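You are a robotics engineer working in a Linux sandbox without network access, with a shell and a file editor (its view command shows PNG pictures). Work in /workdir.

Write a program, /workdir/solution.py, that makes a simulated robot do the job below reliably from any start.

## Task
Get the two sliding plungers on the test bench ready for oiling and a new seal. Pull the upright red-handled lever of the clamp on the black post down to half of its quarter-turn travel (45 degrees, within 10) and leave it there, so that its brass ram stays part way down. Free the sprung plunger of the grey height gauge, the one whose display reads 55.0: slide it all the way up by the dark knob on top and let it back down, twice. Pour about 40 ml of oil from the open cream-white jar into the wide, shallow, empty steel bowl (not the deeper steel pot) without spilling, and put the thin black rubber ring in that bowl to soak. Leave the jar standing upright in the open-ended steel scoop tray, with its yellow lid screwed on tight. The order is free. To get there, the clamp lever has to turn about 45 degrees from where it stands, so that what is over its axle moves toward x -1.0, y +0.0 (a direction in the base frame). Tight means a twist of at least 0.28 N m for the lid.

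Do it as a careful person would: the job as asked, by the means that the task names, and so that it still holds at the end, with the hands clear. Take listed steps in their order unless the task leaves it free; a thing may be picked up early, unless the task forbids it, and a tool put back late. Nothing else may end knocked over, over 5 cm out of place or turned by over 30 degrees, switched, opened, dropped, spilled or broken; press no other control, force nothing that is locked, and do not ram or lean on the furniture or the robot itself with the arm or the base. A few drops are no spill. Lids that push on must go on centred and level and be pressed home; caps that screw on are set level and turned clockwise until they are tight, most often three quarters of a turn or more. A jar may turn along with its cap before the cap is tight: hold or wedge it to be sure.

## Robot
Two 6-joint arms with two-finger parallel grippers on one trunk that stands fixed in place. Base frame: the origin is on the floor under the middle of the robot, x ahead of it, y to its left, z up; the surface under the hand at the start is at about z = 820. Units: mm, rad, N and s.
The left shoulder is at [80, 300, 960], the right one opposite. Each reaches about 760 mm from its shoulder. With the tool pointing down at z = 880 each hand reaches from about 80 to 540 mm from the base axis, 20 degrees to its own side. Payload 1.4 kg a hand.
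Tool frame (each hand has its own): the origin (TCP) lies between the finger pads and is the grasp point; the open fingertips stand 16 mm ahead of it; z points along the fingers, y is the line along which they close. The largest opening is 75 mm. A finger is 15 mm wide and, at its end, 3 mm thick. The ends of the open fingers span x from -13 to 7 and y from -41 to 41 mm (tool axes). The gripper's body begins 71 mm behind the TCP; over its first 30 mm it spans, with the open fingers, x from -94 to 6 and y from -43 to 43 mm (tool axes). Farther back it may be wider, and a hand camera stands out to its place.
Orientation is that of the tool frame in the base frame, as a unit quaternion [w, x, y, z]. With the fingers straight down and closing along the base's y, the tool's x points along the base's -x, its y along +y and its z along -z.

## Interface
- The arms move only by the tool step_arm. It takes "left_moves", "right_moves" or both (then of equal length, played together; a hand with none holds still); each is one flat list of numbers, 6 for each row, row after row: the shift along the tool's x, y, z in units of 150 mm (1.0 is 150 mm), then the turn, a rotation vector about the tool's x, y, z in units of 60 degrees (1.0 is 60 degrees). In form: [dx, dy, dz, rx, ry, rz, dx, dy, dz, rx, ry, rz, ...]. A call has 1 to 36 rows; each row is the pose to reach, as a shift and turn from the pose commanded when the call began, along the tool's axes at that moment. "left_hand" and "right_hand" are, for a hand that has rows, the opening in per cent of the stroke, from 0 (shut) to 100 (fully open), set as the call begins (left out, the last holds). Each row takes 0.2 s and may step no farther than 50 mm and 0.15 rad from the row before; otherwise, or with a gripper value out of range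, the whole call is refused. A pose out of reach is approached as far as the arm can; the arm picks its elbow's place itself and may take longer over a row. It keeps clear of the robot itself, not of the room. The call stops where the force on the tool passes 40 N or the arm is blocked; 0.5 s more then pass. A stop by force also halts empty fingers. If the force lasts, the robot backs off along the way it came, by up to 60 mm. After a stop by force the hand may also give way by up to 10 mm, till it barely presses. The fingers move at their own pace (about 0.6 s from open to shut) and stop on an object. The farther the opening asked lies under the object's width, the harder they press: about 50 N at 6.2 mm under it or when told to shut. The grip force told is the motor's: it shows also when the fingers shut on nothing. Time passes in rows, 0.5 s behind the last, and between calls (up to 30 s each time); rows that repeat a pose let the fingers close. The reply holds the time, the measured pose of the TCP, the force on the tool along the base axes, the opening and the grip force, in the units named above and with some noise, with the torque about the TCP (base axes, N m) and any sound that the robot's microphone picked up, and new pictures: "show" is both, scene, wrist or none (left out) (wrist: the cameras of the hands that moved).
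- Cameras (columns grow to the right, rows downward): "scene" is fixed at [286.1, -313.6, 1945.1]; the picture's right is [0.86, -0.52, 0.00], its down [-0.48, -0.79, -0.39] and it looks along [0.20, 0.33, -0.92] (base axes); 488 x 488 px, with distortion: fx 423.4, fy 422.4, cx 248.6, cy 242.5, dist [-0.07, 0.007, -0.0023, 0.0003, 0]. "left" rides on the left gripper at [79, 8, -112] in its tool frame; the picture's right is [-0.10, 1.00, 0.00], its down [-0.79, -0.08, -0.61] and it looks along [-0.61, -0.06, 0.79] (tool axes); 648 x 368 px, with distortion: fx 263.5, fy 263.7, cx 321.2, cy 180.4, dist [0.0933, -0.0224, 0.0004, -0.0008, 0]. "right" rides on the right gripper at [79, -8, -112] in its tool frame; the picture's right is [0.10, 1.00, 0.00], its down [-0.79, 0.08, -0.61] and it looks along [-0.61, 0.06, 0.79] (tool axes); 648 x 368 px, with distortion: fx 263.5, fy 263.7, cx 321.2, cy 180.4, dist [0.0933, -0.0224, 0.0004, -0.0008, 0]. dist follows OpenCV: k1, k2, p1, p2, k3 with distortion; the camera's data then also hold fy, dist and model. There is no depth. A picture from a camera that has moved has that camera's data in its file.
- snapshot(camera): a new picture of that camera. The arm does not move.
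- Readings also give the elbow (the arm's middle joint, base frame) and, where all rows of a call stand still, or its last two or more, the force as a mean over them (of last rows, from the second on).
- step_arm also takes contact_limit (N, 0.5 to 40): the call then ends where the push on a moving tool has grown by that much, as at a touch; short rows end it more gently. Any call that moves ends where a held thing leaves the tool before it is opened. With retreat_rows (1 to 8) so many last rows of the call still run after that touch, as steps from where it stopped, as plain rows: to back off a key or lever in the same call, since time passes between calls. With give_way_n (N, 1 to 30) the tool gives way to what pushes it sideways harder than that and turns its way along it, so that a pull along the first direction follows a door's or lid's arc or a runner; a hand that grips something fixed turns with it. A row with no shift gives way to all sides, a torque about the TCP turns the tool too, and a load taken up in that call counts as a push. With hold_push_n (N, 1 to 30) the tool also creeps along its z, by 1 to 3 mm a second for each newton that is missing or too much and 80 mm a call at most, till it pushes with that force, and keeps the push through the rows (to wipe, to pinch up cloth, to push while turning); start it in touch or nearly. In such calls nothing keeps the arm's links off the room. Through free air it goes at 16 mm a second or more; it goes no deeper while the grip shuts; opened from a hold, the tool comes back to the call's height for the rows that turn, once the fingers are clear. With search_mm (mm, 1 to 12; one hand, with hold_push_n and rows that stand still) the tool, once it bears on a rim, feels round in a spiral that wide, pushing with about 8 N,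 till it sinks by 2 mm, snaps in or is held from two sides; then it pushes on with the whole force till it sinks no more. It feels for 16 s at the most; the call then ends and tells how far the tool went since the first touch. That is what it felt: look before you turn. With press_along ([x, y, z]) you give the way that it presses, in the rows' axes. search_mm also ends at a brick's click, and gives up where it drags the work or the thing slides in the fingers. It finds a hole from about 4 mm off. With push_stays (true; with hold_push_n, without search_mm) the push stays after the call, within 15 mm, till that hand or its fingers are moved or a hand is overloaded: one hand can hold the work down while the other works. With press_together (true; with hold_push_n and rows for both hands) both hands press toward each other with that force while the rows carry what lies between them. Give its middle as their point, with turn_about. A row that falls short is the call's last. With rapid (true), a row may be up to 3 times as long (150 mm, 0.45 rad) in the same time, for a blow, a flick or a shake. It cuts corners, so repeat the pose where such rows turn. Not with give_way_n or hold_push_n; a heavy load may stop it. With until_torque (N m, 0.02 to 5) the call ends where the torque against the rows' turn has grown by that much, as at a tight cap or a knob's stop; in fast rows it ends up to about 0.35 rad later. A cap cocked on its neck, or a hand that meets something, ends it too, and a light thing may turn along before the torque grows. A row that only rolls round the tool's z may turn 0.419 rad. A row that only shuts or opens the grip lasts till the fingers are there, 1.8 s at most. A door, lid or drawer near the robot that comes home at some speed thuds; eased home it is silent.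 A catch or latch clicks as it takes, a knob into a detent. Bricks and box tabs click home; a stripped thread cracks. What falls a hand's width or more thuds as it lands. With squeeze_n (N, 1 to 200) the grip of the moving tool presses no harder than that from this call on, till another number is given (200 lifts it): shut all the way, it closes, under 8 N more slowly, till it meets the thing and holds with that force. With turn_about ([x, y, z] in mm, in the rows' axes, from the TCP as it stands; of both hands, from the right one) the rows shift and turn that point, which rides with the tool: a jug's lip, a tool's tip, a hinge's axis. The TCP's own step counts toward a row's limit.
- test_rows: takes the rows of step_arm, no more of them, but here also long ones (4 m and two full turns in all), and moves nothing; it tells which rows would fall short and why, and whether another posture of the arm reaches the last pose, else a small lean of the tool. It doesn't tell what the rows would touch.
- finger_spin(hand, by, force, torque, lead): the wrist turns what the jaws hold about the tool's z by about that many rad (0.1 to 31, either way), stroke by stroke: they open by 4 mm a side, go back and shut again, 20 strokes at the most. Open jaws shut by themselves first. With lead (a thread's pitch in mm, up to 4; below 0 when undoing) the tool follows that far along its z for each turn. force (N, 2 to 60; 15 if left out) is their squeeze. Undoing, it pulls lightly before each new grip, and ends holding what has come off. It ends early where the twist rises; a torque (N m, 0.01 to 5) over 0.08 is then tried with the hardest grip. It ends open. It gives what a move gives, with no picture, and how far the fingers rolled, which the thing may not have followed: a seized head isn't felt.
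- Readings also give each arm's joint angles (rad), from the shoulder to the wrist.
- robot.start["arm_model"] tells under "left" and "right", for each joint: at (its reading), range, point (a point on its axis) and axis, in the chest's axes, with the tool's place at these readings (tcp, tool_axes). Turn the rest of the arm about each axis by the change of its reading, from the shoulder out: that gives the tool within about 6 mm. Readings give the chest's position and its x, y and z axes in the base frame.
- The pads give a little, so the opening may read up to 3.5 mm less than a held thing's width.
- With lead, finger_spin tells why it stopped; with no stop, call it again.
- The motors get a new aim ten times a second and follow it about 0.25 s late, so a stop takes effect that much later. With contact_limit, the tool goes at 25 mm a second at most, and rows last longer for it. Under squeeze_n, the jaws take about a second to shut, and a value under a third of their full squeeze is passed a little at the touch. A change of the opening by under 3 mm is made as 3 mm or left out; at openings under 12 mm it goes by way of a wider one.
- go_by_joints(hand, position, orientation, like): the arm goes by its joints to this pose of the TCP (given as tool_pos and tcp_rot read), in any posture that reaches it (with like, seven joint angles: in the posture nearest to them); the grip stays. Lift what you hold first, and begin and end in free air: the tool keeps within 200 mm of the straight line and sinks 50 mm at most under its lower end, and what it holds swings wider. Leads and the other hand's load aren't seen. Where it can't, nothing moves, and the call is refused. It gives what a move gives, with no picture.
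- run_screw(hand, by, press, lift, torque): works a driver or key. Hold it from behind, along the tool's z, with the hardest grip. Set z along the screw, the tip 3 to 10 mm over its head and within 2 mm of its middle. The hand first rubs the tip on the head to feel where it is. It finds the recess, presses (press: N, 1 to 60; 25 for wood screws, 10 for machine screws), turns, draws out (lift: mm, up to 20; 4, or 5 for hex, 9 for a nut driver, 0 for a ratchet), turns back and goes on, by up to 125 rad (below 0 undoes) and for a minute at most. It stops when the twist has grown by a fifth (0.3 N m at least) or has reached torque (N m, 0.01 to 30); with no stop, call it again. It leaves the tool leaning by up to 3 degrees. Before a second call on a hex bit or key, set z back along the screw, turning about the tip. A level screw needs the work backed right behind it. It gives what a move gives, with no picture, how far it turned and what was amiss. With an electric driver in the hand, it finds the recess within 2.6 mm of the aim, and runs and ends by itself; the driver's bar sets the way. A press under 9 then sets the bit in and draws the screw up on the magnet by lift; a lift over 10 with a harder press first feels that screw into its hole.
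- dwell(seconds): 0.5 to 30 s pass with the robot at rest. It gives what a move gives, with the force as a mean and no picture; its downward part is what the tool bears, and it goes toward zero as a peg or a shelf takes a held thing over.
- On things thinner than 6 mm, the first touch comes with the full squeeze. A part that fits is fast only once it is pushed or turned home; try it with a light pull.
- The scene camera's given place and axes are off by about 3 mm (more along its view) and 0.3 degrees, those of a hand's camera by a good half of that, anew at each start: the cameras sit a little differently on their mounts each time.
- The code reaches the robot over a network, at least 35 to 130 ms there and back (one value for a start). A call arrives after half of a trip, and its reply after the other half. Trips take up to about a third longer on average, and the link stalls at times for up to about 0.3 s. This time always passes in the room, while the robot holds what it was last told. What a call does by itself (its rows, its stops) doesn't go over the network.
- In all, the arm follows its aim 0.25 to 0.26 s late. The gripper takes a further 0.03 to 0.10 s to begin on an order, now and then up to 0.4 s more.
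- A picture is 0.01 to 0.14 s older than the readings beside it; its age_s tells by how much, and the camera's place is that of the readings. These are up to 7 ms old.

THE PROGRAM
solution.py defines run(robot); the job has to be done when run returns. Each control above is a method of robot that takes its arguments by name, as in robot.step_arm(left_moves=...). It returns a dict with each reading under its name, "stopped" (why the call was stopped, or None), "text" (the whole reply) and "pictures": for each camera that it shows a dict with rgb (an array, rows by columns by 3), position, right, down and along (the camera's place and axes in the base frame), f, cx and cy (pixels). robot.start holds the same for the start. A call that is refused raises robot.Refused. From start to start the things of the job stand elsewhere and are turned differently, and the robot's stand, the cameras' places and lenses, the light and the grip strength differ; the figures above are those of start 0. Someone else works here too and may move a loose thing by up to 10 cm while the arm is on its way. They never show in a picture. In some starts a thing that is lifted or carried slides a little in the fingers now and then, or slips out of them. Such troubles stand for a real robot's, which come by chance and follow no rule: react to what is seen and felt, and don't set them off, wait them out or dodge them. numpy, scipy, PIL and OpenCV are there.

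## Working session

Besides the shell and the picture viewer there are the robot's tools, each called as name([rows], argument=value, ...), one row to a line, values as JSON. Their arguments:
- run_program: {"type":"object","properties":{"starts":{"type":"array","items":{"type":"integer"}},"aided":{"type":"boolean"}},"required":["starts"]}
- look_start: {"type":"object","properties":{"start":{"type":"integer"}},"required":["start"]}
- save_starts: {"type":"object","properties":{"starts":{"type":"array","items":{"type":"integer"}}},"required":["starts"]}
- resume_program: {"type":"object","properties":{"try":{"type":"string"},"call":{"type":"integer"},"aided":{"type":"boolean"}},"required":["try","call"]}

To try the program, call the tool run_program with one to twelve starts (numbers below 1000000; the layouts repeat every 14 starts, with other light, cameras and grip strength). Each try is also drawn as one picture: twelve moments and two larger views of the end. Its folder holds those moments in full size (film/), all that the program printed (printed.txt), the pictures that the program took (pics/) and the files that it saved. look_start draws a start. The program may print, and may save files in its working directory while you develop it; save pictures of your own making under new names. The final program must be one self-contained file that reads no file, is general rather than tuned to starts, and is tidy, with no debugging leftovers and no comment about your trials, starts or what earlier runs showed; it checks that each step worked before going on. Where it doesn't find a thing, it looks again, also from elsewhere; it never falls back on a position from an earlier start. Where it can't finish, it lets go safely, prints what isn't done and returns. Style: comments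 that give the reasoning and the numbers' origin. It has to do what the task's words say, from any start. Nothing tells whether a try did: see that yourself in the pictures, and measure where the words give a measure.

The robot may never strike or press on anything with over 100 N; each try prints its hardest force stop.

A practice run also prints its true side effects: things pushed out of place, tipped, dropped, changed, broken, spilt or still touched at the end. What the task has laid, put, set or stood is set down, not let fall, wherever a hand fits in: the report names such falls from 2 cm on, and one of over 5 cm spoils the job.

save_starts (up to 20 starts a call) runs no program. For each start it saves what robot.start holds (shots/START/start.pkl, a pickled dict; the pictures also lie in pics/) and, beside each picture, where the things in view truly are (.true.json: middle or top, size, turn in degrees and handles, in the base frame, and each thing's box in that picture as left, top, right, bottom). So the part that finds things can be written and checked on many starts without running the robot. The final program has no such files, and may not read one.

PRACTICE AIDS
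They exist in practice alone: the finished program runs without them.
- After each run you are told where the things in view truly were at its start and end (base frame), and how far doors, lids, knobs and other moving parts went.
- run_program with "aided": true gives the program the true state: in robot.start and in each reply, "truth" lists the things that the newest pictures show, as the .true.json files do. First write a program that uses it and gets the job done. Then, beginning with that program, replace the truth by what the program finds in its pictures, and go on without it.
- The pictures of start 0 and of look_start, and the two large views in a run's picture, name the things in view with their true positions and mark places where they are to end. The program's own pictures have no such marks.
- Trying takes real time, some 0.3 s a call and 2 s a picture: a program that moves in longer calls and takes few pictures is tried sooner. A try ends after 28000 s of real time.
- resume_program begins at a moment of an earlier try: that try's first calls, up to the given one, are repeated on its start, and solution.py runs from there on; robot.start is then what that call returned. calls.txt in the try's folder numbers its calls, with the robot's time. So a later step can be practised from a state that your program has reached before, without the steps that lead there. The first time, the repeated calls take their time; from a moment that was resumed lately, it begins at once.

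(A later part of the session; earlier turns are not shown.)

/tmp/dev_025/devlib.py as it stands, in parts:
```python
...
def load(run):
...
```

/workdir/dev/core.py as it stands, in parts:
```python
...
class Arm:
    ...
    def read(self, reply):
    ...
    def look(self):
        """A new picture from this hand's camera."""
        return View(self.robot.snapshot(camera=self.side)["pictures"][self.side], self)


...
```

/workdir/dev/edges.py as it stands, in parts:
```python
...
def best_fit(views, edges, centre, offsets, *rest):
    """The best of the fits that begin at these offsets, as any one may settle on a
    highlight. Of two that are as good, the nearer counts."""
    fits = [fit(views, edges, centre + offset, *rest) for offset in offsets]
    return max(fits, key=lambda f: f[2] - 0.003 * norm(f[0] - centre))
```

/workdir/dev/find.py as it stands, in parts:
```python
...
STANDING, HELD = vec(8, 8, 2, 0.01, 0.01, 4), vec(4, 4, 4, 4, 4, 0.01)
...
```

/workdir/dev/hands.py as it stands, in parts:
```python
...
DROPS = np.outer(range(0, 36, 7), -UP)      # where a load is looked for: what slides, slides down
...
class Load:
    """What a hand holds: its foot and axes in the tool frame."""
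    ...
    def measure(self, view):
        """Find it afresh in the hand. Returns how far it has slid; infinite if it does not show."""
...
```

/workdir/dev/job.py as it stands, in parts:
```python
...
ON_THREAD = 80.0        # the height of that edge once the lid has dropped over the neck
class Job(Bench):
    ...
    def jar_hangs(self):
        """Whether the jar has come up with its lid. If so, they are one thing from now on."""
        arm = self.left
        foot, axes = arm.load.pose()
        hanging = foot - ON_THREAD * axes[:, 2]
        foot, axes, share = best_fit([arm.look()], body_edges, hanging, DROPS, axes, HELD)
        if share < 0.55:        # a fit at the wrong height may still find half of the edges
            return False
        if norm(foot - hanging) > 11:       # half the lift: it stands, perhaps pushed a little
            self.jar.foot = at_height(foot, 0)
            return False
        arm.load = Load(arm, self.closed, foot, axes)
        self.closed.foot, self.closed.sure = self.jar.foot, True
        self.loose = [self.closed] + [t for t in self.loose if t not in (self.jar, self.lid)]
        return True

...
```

```bash
cd /workdir/dev; cat edges.py models.py find.py
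```

```text
# -------------------------------------------------------------- finding edges

def tint(rgb, name):
    """One number for each pixel, little affected by exposure and colour cast."""
    r, g, b = np.moveaxis(rgb.astype(np.float32), -1, 0)
    if name == "yellow":
        return (np.minimum(r, 1.3 * g) - b) / (r + b + 30) * 2
    if name == "red":
        return (r - np.maximum(g, b)) / (r + 30) * 2
    grey = np.log((r + g + b) / 3 + 15)
    return 0.3 * grey if name == "black" else grey      # for edges far starker than stains


def arc(view, centre, axis, radius, height, part="all", n=60):
    """Points, tangents and outward directions of a circle on a round thing: all of it,
    or the part that is near to or far from the camera."""
    middle = centre + height * axis
    points = circle(middle, radius, axis, n)
    outward = (points - middle) / radius
    facing = ((view.o - points) * outward).sum(1)
    keep = {"all": np.ones(n, bool), "near": facing > 0, "far": facing < 0}[part]
    return points[keep], np.cross(axis, outward[keep]), outward[keep]


def flanks(view, centre, axis, radius, low, high, n=12):
    """The same for the two straight sides of a cylinder's outline."""
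    toward = view.o - centre - ((view.o - centre) @ axis) * axis
    cos = min(1.0, radius / norm(toward))
    sides = [cos * unit(toward) + s * np.sqrt(1 - cos ** 2) * unit(np.cross(axis, toward)) for s in (-1, 1)]
    n = n if cos < 0.8 else 0       # from right above, no sides show
    outward = np.repeat(sides, n, axis=0)
    along = np.tile(np.linspace(low, high, n), 2)[:, None] * axis
    return centre + radius * outward + along, np.tile(axis, (2 * n, 1)), outward


def segment(a, b, outward, n=16):
    """The same for a straight edge, short of its corners."""
    points = a + np.linspace(0.06, 0.94, n)[:, None] * (b - a)
    return points, np.tile(unit(b - a), (n, 1)), np.tile(outward, (n, 1))


def find_edges(view, curve, name, kind, reach):
    """Look across a curve for an edge: a "fall" or "rise" outward, a "step" either way,
    or a "bright" line. For the points in sight, returns them, their pixels'
    normals, how far off the edge lies and how clear it is (0 to 1). Distances are in
    pixels, or in units of 0.7 mm where the camera is so near that a pixel is finer."""
    points, tangents, outward = curve
    if len(points) == 0:
        return points, np.zeros((0, 2)), np.zeros(0), np.zeros(0)
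    uv = view.pixels(points)
    along = unit(view.pixels(points + 0.2 * tangents) - uv + 1e-9)
    normal = along[:, ::-1] * [1, -1]
    normal *= np.where(((view.pixels(points + 0.2 * outward) - uv) * normal).sum(1) < 0, -1, 1)[:, None]
    zoom = max(1.0, 0.7 * view.K[0, 0] / norm(points.mean(0) - view.o))
    steps = np.arange(-2 * reach - 5, 2 * reach + 6) / 2
    strip = uv[:, None] + zoom * steps[:, None] * normal[:, None]
    samples = [view.sample(strip + zoom * d * along[:, None]) for d in (-1, 0, 1)]
    v = np.mean([tint(rgb, name) for rgb, _ in samples], axis=0)
    seen = samples[1][1][:, len(steps) // 2 - 5:len(steps) // 2 + 6].all(1)
    rise = v[:, 6:-2] - v[:, 2:-6]
    ridge = v[:, 4:-4] - (v[:, :-8] + v[:, 8:]) / 2
    answer = {"rise": rise, "fall": -rise, "step": np.abs(rise), "bright": ridge}[kind]
    answer, steps = answer * samples[1][1][:, 4:-4], steps[4:-4]
    soft = np.maximum(answer, 0) / (np.abs(answer) + 0.1)
    best = (soft * np.exp(-0.25 * (steps / reach) ** 2))[:, 1:-1].argmax(1) + 1
    rows = np.arange(len(best))
    for _ in range(3):      # from the weighted choice, climb to the edge's own peak
        best = np.clip(best + np.array([answer[rows, best + d] for d in (-1, 0, 1)]).argmax(0) - 1,
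                       1, len(steps) - 2)
    a, b, c = (answer[rows, best + d] for d in (-1, 0, 1))
    shift = steps[best] + 0.5 * np.clip((c - a) / np.maximum(2 * (2 * b - a - c), 1e-6), -1, 1)
    clear = np.clip((b - 0.02) / 0.1, 0, 1)     # 2 per cent is the pictures' grain, 12 a plain edge
    return points[seen], normal[seen] / zoom, shift[seen], clear[seen]


def fit(views, edges, centre, axes, freedom, reaches=(9, 6, 4, 2, 2)):
    """Move a thing's model until its edges lie on those in the pictures. `freedom` is how
    far it may be off: along the base's three axes (mm) and about them (degrees). Returns
    its place, its axes, and the share of its edges in sight that were found."""
    scale = np.r_[freedom[:3], np.radians(freedom[3:])]
    x, start, start_axes = np.zeros(6), centre, axes
    for reach in reaches:
        J, shift, clear = [], [], []
        for view in views:
            for curve, name, kind in edges(view, centre, axes):
                points, normal, d, c = find_edges(view, curve, name, kind, reach)
                if len(points):
                    uv = view.pixels(points)
                    G = np.stack([((view.pixels(points + 0.1 * e) - uv) * normal).sum(1) / 0.1
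                                  for e in np.eye(3)], 1)
                    J.append(np.hstack([G, np.cross(points - centre, G)]) * scale)
                    shift.append(d)
                    clear.append(c)
        if sum(map(len, J)) < 15:
            return start, start_axes, 0.0
        J, shift, clear = np.vstack(J), np.concatenate(shift), np.concatenate(clear)
        step = np.zeros(6)
        for width in (reach / 2, reach / 3, reach / 4, reach / 4):      # stray edges count ever less
            w = clear / (1 + ((shift - J @ step) / width) ** 2) ** 2
            step = np.linalg.solve(J.T @ (J * w[:, None]) + np.eye(6), J.T @ (w * shift) - x)
        x += step
        centre, axes = start + (x * scale)[:3], turn((x * scale)[3:]) @ start_axes
    return centre, axes, float((clear * (np.abs(shift - J @ step) < 1.0)).mean())


def best_fit(views, edges, centre, offsets, *rest):
    """The best of the fits that begin at these offsets, as any one may settle on a
    highlight. Of two that are as good, the nearer counts."""
    fits = [fit(views, edges, centre + offset, *rest) for offset in offsets]
    return max(fits, key=lambda f: f[2] - 0.003 * norm(f[0] - centre))

# --------------------------------------------------------- the things' shapes
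# All sizes are in mm, measured in the hand cameras' pictures; heights count from the foot.

JAR_R, JAR_H = 34.0, 88.0
NECK_R, MOUTH_R, NECK_LOW = 25.9, 23.4, 68.2      # outside, inside, and where the inside widens
BORE_R, SHOULDER, JAR_FLOOR = 31.5, 54.0, 3.0     # the inside of the jar's straight part
COLLAR_R, COLLAR_H = 28.6, 71.0                   # the yellow ring under the neck
LID_R, LID_H, LID_SEAT = 29.0, 14.5, 77.0         # the last is its lower edge when screwed on
BOWL_R, BOWL_H, BOWL_FLOOR = 60.0, 54.0, 4.0
RING_R, RING_H = 13.9, 3.5
KNOB_R, KNOB_H, KNOB_AT = 10.5, 18.0, 249.0       # the last is its middle's height at rest
KNOB_TRAVEL = 40.0
GRIP_R, GRIP_L, LEVER_L, AXLE_AT = 9.5, 60.0, 105.0, 183.0      # LEVER_L: axle to mid-grip
# The tray's floor, from one corner of its open end round to the other, about the place
# where the jar is to stand; and the height of its walls at these corners.
TRAY = np.array([[-96, -74.4, 0], [57.5, -47.2, 0], [57.5, 47.2, 0], [-96, 74.4, 0]])
TRAY_WALLS, TRAY_FLOOR = vec(23, 67.5, 67.5, 23), 2.0


def body_edges(view, foot, axes):
    """The jar from its rounded foot up to its collar."""
    up = axes[:, 2]
    return [(flanks(view, foot, up, JAR_R, 10, 46), "grey", "step"),
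            (arc(view, foot, up, JAR_R - 0.3, 4, "near"), "grey", "step"),
            (arc(view, foot, up, COLLAR_R, COLLAR_H, "near"), "yellow", "fall")]


def jar_edges(view, foot, axes):
    up = axes[:, 2]
    sight = view.o - foot - JAR_H * up
    edges = body_edges(view, foot, axes)
    if norm(sight) > 1.1 * view.K[0, 0]:    # from afar the rim and the collar are mere lines
        return edges[:1] + [(arc(view, foot, up, (NECK_R + MOUTH_R) / 2, JAR_H), "grey", "bright"),
                            (arc(view, foot, up, COLLAR_R - 1, COLLAR_H + 0.7, "near"), "yellow", "bright")]
    edges += [(arc(view, foot, up, NECK_R, COLLAR_H + 1.9, "near"), "yellow", "rise"),
              (flanks(view, foot, up, NECK_R, 75, 87, 4), "grey", "step")]
    if unit(sight) @ up > 0.2:
        edges += [(arc(view, foot, up, NECK_R, JAR_H, "far"), "grey", "step"),
                  (arc(view, foot, up, MOUTH_R, JAR_H, "near"), "grey", "rise")]
    return edges


def lid_edges(view, foot, axes):
    up = axes[:, 2]
    return [(arc(view, foot, up, LID_R - 0.5, LID_H, "far"), "yellow", "fall"),
            (arc(view, foot, up, LID_R - 0.5, LID_H, "near"), "grey", "fall"),
            (arc(view, foot, up, LID_R, 0, "near"), "yellow", "fall")]


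def closed_jar_edges(view, foot, axes):
    up, edges = axes[:, 2], body_edges(view, foot, axes)
    if (view.o - foot) @ up > LID_SEAT + LID_H + 20:
        return edges + lid_edges(view, foot + LID_SEAT * up, axes)[:2]
    return edges + [(flanks(view, foot, up, LID_R, LID_SEAT + 2, LID_SEAT + LID_H - 2, 4), "yellow", "fall")]


def bowl_edges(view, foot, axes):
    up = axes[:, 2]
    return [(arc(view, foot, up, BOWL_R, BOWL_H), "grey", "step"),
            (arc(view, foot, up, 54, 0, "near"), "grey", "rise")]


def ring_edges(view, foot, axes):
    return [(arc(view, foot, axes[:, 2], RING_R + way * RING_H / 2, RING_H / 2, n=36), "black", kind)
            for way, kind in ((-1, "fall"), (1, "rise"))]


def tray_edges(view, foot, axes):
    low = foot + TRAY @ axes.T + UP
    high = low + TRAY_WALLS[:, None] * UP
    walls = [(k, unit(np.cross(low[k + 1] - low[k], UP))) for k in range(3)]
    # Seen from outside, a wall hides the feet of the others.
    near = [cv2.convexHull(view.pixels(np.vstack([low[k:k + 2], high[k:k + 2]])).astype(np.float32))
            for k, outward in walls if (view.o - low[k]) @ outward > 0]
    edges = []
    for k, outward in walls:
        curve = segment(low[k], low[k + 1], outward)
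        keep = [all(cv2.pointPolygonTest(hull, tuple(uv), True) < 2 for hull in near)
                for uv in view.pixels(curve[0])]
        edges += [(tuple(part[keep] for part in curve), "black", "step"),
                  (segment(high[k], high[k + 1], outward), "black", "step")]
    return edges


def rod_edges(view, middle, up, radius, length, name, kind):
    """The outline of a short rod: its sides, and the half of each end that stands out."""
    ends = [arc(view, middle, up, radius, h, "far" if (view.o - middle - h * up) @ up * h > 0 else "near", 24)
            for h in (-length / 2, length / 2)]
    return [(flanks(view, middle, up, radius, 2 - length / 2, length / 2 - 2), name, kind)] + [
        ((points, tangents, np.tile(way * up, (len(points), 1))), name, kind)
        for (points, tangents, _), way in zip(ends, (-1, 1))]


def knob_edges(view, middle, axes):
    return rod_edges(view, middle, axes[:, 2], KNOB_R, KNOB_H, "grey", "rise")


def lever_edges(view, middle, axes):
    return rod_edges(view, middle, axes[:, 2], GRIP_R, GRIP_L, "red", "fall")

# ------------------------------------------------------------- finding things

BENCH_BOX = (180, 620, -480, 480)       # x and y ranges in which a hand can take anything
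# How far a fit may move a thing that stands, or is held: mm along and degrees about x, y, z.
STANDING, HELD = vec(8, 8, 2, 0.01, 0.01, 4), vec(4, 4, 4, 4, 4, 0.01)
FOUND = 0.4         # share of edges: real things show over half of theirs, bare bench under a third


def plan_view(view, grid, name):
    """A tint of the picture as it would look from above on a level grid, and where it is seen."""
    rgb, seen = view.sample(view.pixels(grid))
    if view.arm:    # a hand's camera is no use far off or at a grazing angle
        away = np.linalg.norm(grid - view.o, axis=2)
        seen &= (away < 480) & (view.o[2] - grid[..., 2] > 0.3 * away)
    return tint(rgb, name), seen


def peaks(scores, apart, n=3):
    """The indices of the n best places that lie some cells apart."""
    scores, found = scores.copy(), []
    for _ in range(n):
        i, j = np.unravel_index(scores.argmax(), scores.shape)
        found.append((i, j))
        scores[max(0, i - apart):i + apart, max(0, j - apart):j + apart] = -9
    return found


def box_round(p, reach):
    return p[0] - reach, p[0] + reach, p[1] - reach, p[1] + reach


class Thing:
    """A round thing on the bench: how it looks, and where it was last seen. It is first
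    spotted by level `circles`: radius, height, the distance from there to either side of
    the edge, the tint, and the kind of edge. `hold` is how it is taken: at what height,
    how far ahead of the TCP on the pads, and how wide it is there."""

    def __init__(self, name, radius, height, edges, circles=None, hold=None):
        self.name, self.radius, self.height = name, radius, height
        self.edges, self.circles, self.hold = edges, circles, hold
        self.foot, self.axes, self.sure = None, np.eye(3), False

    def posts(self):
        """Upright cylinders that it fills: x, y, radius and height."""
        return np.array([[*self.foot[:2], self.radius, self.height]])

    def outline(self, foot, axes, margin=0.0):
        """Points round its foot and its top."""
        up = axes[:, 2]
        return np.vstack([circle(foot + h * up, self.radius + margin, up, 12)
                          for h in (-margin, self.height + margin)])

    def guesses(self, views, box, step=1.25):
        """The places in the box, with axes, round which the circles show best."""
        total, count = 0, 0
        rows, columns = (int((box[k + 1] - box[k]) / step) for k in (0, 2))
        for radius, height, width, name, kind in self.circles:
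            pad = int((radius + width) / step) + 2
            grid = plan_grid(-pad, rows + pad, -pad, columns + pad, 0) * step + [box[0], box[2], BENCH + height]

            def at(image, offset):
                i, j = np.round(offset).astype(int) + pad
                return image[i:i + rows, j:j + columns]

            for view in views:
                image, seen = plan_view(view, grid, name)
                for spoke in circle(np.zeros(3), 1 / step, n=24)[:, :2]:
                    inner, line, outer = (at(image, (radius + d) * spoke) for d in (-width, 0, width))
                    answer = (np.minimum(inner, outer) - line if kind == "dark" else
                              line - np.maximum(inner, outer) if kind == "bright" else
                              (inner - outer) / 3 if kind == "fall" else np.abs(inner - outer))
                    weight = at(seen, (radius - width) * spoke) & at(seen, (radius + width) * spoke)
                    total = total + weight * np.clip(answer, -0.05, 0.25)
                    count = count + weight.astype(np.float32)
        # Half a blank view is added, so that a glimpse of a few spokes can't score well.
        scores = total / (count + 12 * len(self.circles))
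        return [(vec(box[0] + i * step, box[2] + j * step, BENCH), np.eye(3)) for i, j in peaks(scores, 16)]

    def match(self, views, foot, axes):
        """Fit it near a place in each of the pictures that show most of that place from
        nearest. The middle one of three results counts, as one view may be blocked."""
        outline = self.outline(foot, axes)

        def remoteness(view):
            return norm(view.o - foot) / (view.sample(view.pixels(outline)[None])[1].mean() + 1e-3)

        fits = [fit([view], self.edges, foot, axes, STANDING) for view in sorted(views, key=remoteness)[:3]]
        return sorted(fits, key=lambda f: f[2])[len(fits) // 2]

    def search(self, views, box=BENCH_BOX):
        """Look for it all over the box. Tells whether it was found."""
        for guess in self.guesses(views, box):
            foot, axes, share = self.match(views, *guess)
            self.sure = share >= FOUND
            if self.sure:
                self.foot, self.axes = foot, axes
                break
        return self.sure


class Tray(Thing):
    """The one thing that is not round. Its foot is the middle of the narrow part of its floor."""

    def posts(self):
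        corners = np.c_[(self.foot + TRAY @ self.axes.T)[:, :2], np.full(4, 4.0), TRAY_WALLS]
        return np.vstack([np.linspace(a, b, 12) for a, b in zip(corners, corners[1:])])

    def outline(self, foot, axes):
        low = foot + TRAY @ axes.T
        return np.vstack([low, low + TRAY_WALLS[:, None] * UP])

    def guesses(self, views, box, step=3.0):
        """From every side its three walls are dark, and the floor between them is not."""
        pad = 60
        grid = plan_grid(box[0] - pad * step, box[1] + pad * step, box[2] - pad * step, box[3] + pad * step,
                         BENCH + 8, step)
        images, seen = np.array([plan_view(view, grid, "grey") for view in views]).transpose(1, 0, 2, 3)
        mean = (images * seen).sum(0) / np.maximum(seen.sum(0), 1)
        dark = np.clip(np.percentile(mean[seen.any(0)], 60) - mean, 0, 1.0) * seen.any(0)
        scores = []
        for angle in range(0, 360, 5):
            corners = TRAY @ yaw(angle).T
            wall, floor, outside = np.zeros((3, 2 * pad + 1, 2 * pad + 1), np.float32)
            for image, size, thickness in ((wall, 1.0, 2), (floor, 0.45, 6), (outside, 1.6, 3)):
                pixels = np.round(16 * (corners[:, 1::-1] * size / step + pad)).astype(np.int32)
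                cv2.polylines(image, [pixels], False, 1.0, thickness, shift=4)
            kernel = wall / wall.sum() - 0.6 * floor / floor.sum() - 0.4 * outside / outside.sum()
            scores.append(cv2.filter2D(dark.astype(np.float32), -1, kernel)[pad:-pad, pad:-pad])
        best, angle = np.max(scores, axis=0), 5 * np.argmax(scores, axis=0)
        return [(at_height(grid[i + pad, j + pad], 0), yaw(angle[i, j])) for i, j in peaks(best, 10)]


def things():
    """The loose things. The lid is held near the fingertips, so that they clear what is
    under it; the jar at mid-height, where its wall is straight."""
    ring = Thing("ring", RING_R + 2, RING_H, ring_edges, [(RING_R, RING_H / 2, 4.0, "grey", "dark")],
                 hold=(0, 16, RING_H))
    lid = Thing("lid", LID_R, LID_H, lid_edges, [(LID_R, LID_H / 2, 9.0, "yellow", "fall")],
                hold=(8, 11, 2 * LID_R))
    jar = Thing("jar", JAR_R, JAR_H, jar_edges, [((NECK_R + MOUTH_R) / 2, JAR_H, 3.5, "grey", "bright"),
                                                 (COLLAR_R - 1, COLLAR_H + 1, 4.5, "yellow", "bright")],
                hold=(38, 0, 2 * JAR_R))
    closed = Thing("closed jar", JAR_R, LID_SEAT + LID_H, closed_jar_edges,
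                   [(LID_R, LID_SEAT + LID_H / 2, 9.0, "yellow", "fall")], hold=(LID_SEAT + 8, 9, 2 * LID_R))
    bowl = Thing("bowl", BOWL_R, BOWL_H, bowl_edges, [(BOWL_R - 0.5, BOWL_H, 3.0, "grey", "step")])
    return ring, lid, jar, closed, bowl, Tray("tray", 90, TRAY_WALLS.max(), tray_edges)


def bench_front(views):
    """The x of the bench's front edge, where the dark floor ends."""
    grid = plan_grid(120, 360, -200, 200, BENCH, 2.0)
    images, seen = np.array([plan_view(view, grid, "grey") for view in views]).transpose(1, 0, 2, 3)
    both = seen[:, 4:] * seen[:, :-4]
    rise = (np.clip(images[:, 4:] - images[:, :-4], -0.5, 0.5) * both).sum((0, 2)) / (both.sum((0, 2)) + 50)
    return grid[rise.argmax() + 2, 0, 0]


def redness(view, points):
    """How red (0 to 1) the picture is at a grid of points; nan where they are out of sight."""
    rgb, seen = view.sample(view.pixels(points))
    return np.where(seen, np.clip((tint(rgb, "red") - 0.3) / 0.6, 0, 1), np.nan)


def red_patch(views, low, high, width):
    """The place at the back of the bench that is red between these heights from every side,
    or None. Other red things lie at other heights, so their sight lines don't meet there."""
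    grids = [plan_grid(540, 800, -450, 450, BENCH + h, 2.5) for h in np.linspace(low, high, 5)]
    reds = [np.mean([redness(view, grid) for grid in grids], axis=0) for view in views]
    reds = np.array([cv2.GaussianBlur(red, (0, 0), width / 8) for red in reds])
    count = np.isfinite(reds).sum(0)
    scores = np.exp(np.nansum(np.log(reds + 0.01), axis=0) / np.maximum(count, 1)) * (count >= 3)
    best = peaks(scores, 1, 1)[0]
    return at_height(grids[0][best], 0) if scores[best] > 0.35 else None


def lever_way(angle):
    """The direction of the lever when pulled toward the robot by this angle."""
    return turn([0, -np.radians(angle), 0]) @ UP


def lever_angle(views, axle):
    """The angle at which the lever's red grip shows in these pictures, or None."""
    angles = np.arange(-20.0, 110.0)
    radii = np.linspace(LEVER_L - GRIP_L / 2 + 5, LEVER_L + GRIP_L / 2 - 5, 11)
    points = axle + radii[:, None] * np.array([lever_way(a) for a in angles])[:, None]
    red = np.prod([np.nan_to_num(redness(view, points)).mean(1) for view in views], axis=0)
    weight = np.maximum(red - 0.6 * red.max(), 0) * (np.abs(angles - angles[red.argmax()]) < 15)
    return float(weight @ angles / weight.sum()) if red.max() > 0.5 ** len(views) else None


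# -------------------------------------------------------------------- the oil

SLICES = np.arange(JAR_FLOOR, JAR_H, 0.25) + 0.125          # heights of thin slices of the jar
SLICE_R = np.interp(SLICES, [SHOULDER, NECK_LOW], [BORE_R, MOUTH_R])
HEAD = 3.5      # measured: the thick oil all but stops when it stands this many mm over the lip


def oil_volume(height):
    """The ml in the upright jar when the oil stands this high."""
    return float(np.interp(height, SLICES, np.cumsum(np.pi * SLICE_R ** 2) * 0.25 / 1000))


def oil_kept(tilt):
    """The ml that stay in the jar at this tilt: all up to the level of the lip, and HEAD more."""
    t = np.radians(tilt)
    c = np.clip((MOUTH_R - (JAR_H - SLICES) / np.tan(t) - HEAD / np.sin(t)) / SLICE_R, -1, 1)
    return float((SLICE_R ** 2 * (np.arccos(c) - c * np.sqrt(1 - c * c))).sum() * 0.25 / 1000)


def oil_profile(view, foot):
    """For each slice of the standing jar, how much lighter the far wall looks just below
    it than just above it, through the mouth; nan where it is out of sight."""
    away = heading(foot - view.o)
    spokes = np.array([level(away + a) for a in range(-45, 46)])
    wall = foot + SLICES[:, None, None] * UP + SLICE_R[:, None, None] * spokes
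    rgb, seen = view.sample(view.pixels(wall))
    for h in (JAR_H, NECK_LOW):
        part = (foot[2] + h - view.o[2]) / (wall[..., 2:] - view.o[2])
        seen &= np.linalg.norm((view.o + part * (wall - view.o) - foot)[..., :2], axis=2) < MOUTH_R - 1.2
    grey = cv2.blur(tint(rgb, "grey"), (5, 7))
    step = np.roll(grey, 5, 0) - np.roll(grey, -5, 0)
    seen = np.roll(seen, 8, 0) & np.roll(seen, -8, 0)
    count = seen.sum(1)
    return np.where(count >= 20, (np.clip(step, -0.4, 0.4) * seen).sum(1) / np.maximum(count, 1), np.nan)


def oil_height(profiles):
    """Where the oil's sheen begins in these profiles, or None if no clear step shows."""
    count = np.isfinite(profiles).sum(0)
    step = np.nansum(profiles, axis=0) / np.sqrt(np.maximum(count, 1))
    return float(SLICES[step.argmax()]) if step.max() > 0.06 else None      # three times the grain
```

```bash
cd /workdir/dev; python3 - <<'EOF'
s=open('job.py').read()
old='''        hanging = foot - ON_THREAD * axes[:, 2]
        foot, axes, share = best_fit([arm.look()], body_edges, hanging, DROPS, axes, HELD)
'''
new='''        hanging, view = foot - ON_THREAD * axes[:, 2], arm.look()
        foot, axes, share = best_fit([view], body_edges, hanging, DROPS, axes, HELD)
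'''
assert old in s
s=s.replace(old,new)
old='''        arm.load = Load(arm, self.closed, foot, axes)
        self.closed.foot'''
new='''        arm.load = Load(arm, self.closed, foot, axes)
        arm.load.measure(view)      # with the lid's edges too, as on all later looks
        self.closed.foot'''
assert old in s
s=s.replace(old,new)
open('job.py','w').write(s)
EOF
./build.sh; cp ../solution.py bak/final_b.py; mkdir -p bak/b; cp core.py edges.py models.py find.py hands.py job.py bak/b/
cd ..; grep -n -i "truth\|open(\|pickle\|imwrite\|spy\|json" solution.py; python3 -m pyflakes solution.py 2>&1 | head; awk 'length>115' solution.py | wc -l
```

```text
1766 ../solution.py
python3.13: No module named pyflakes
0
```

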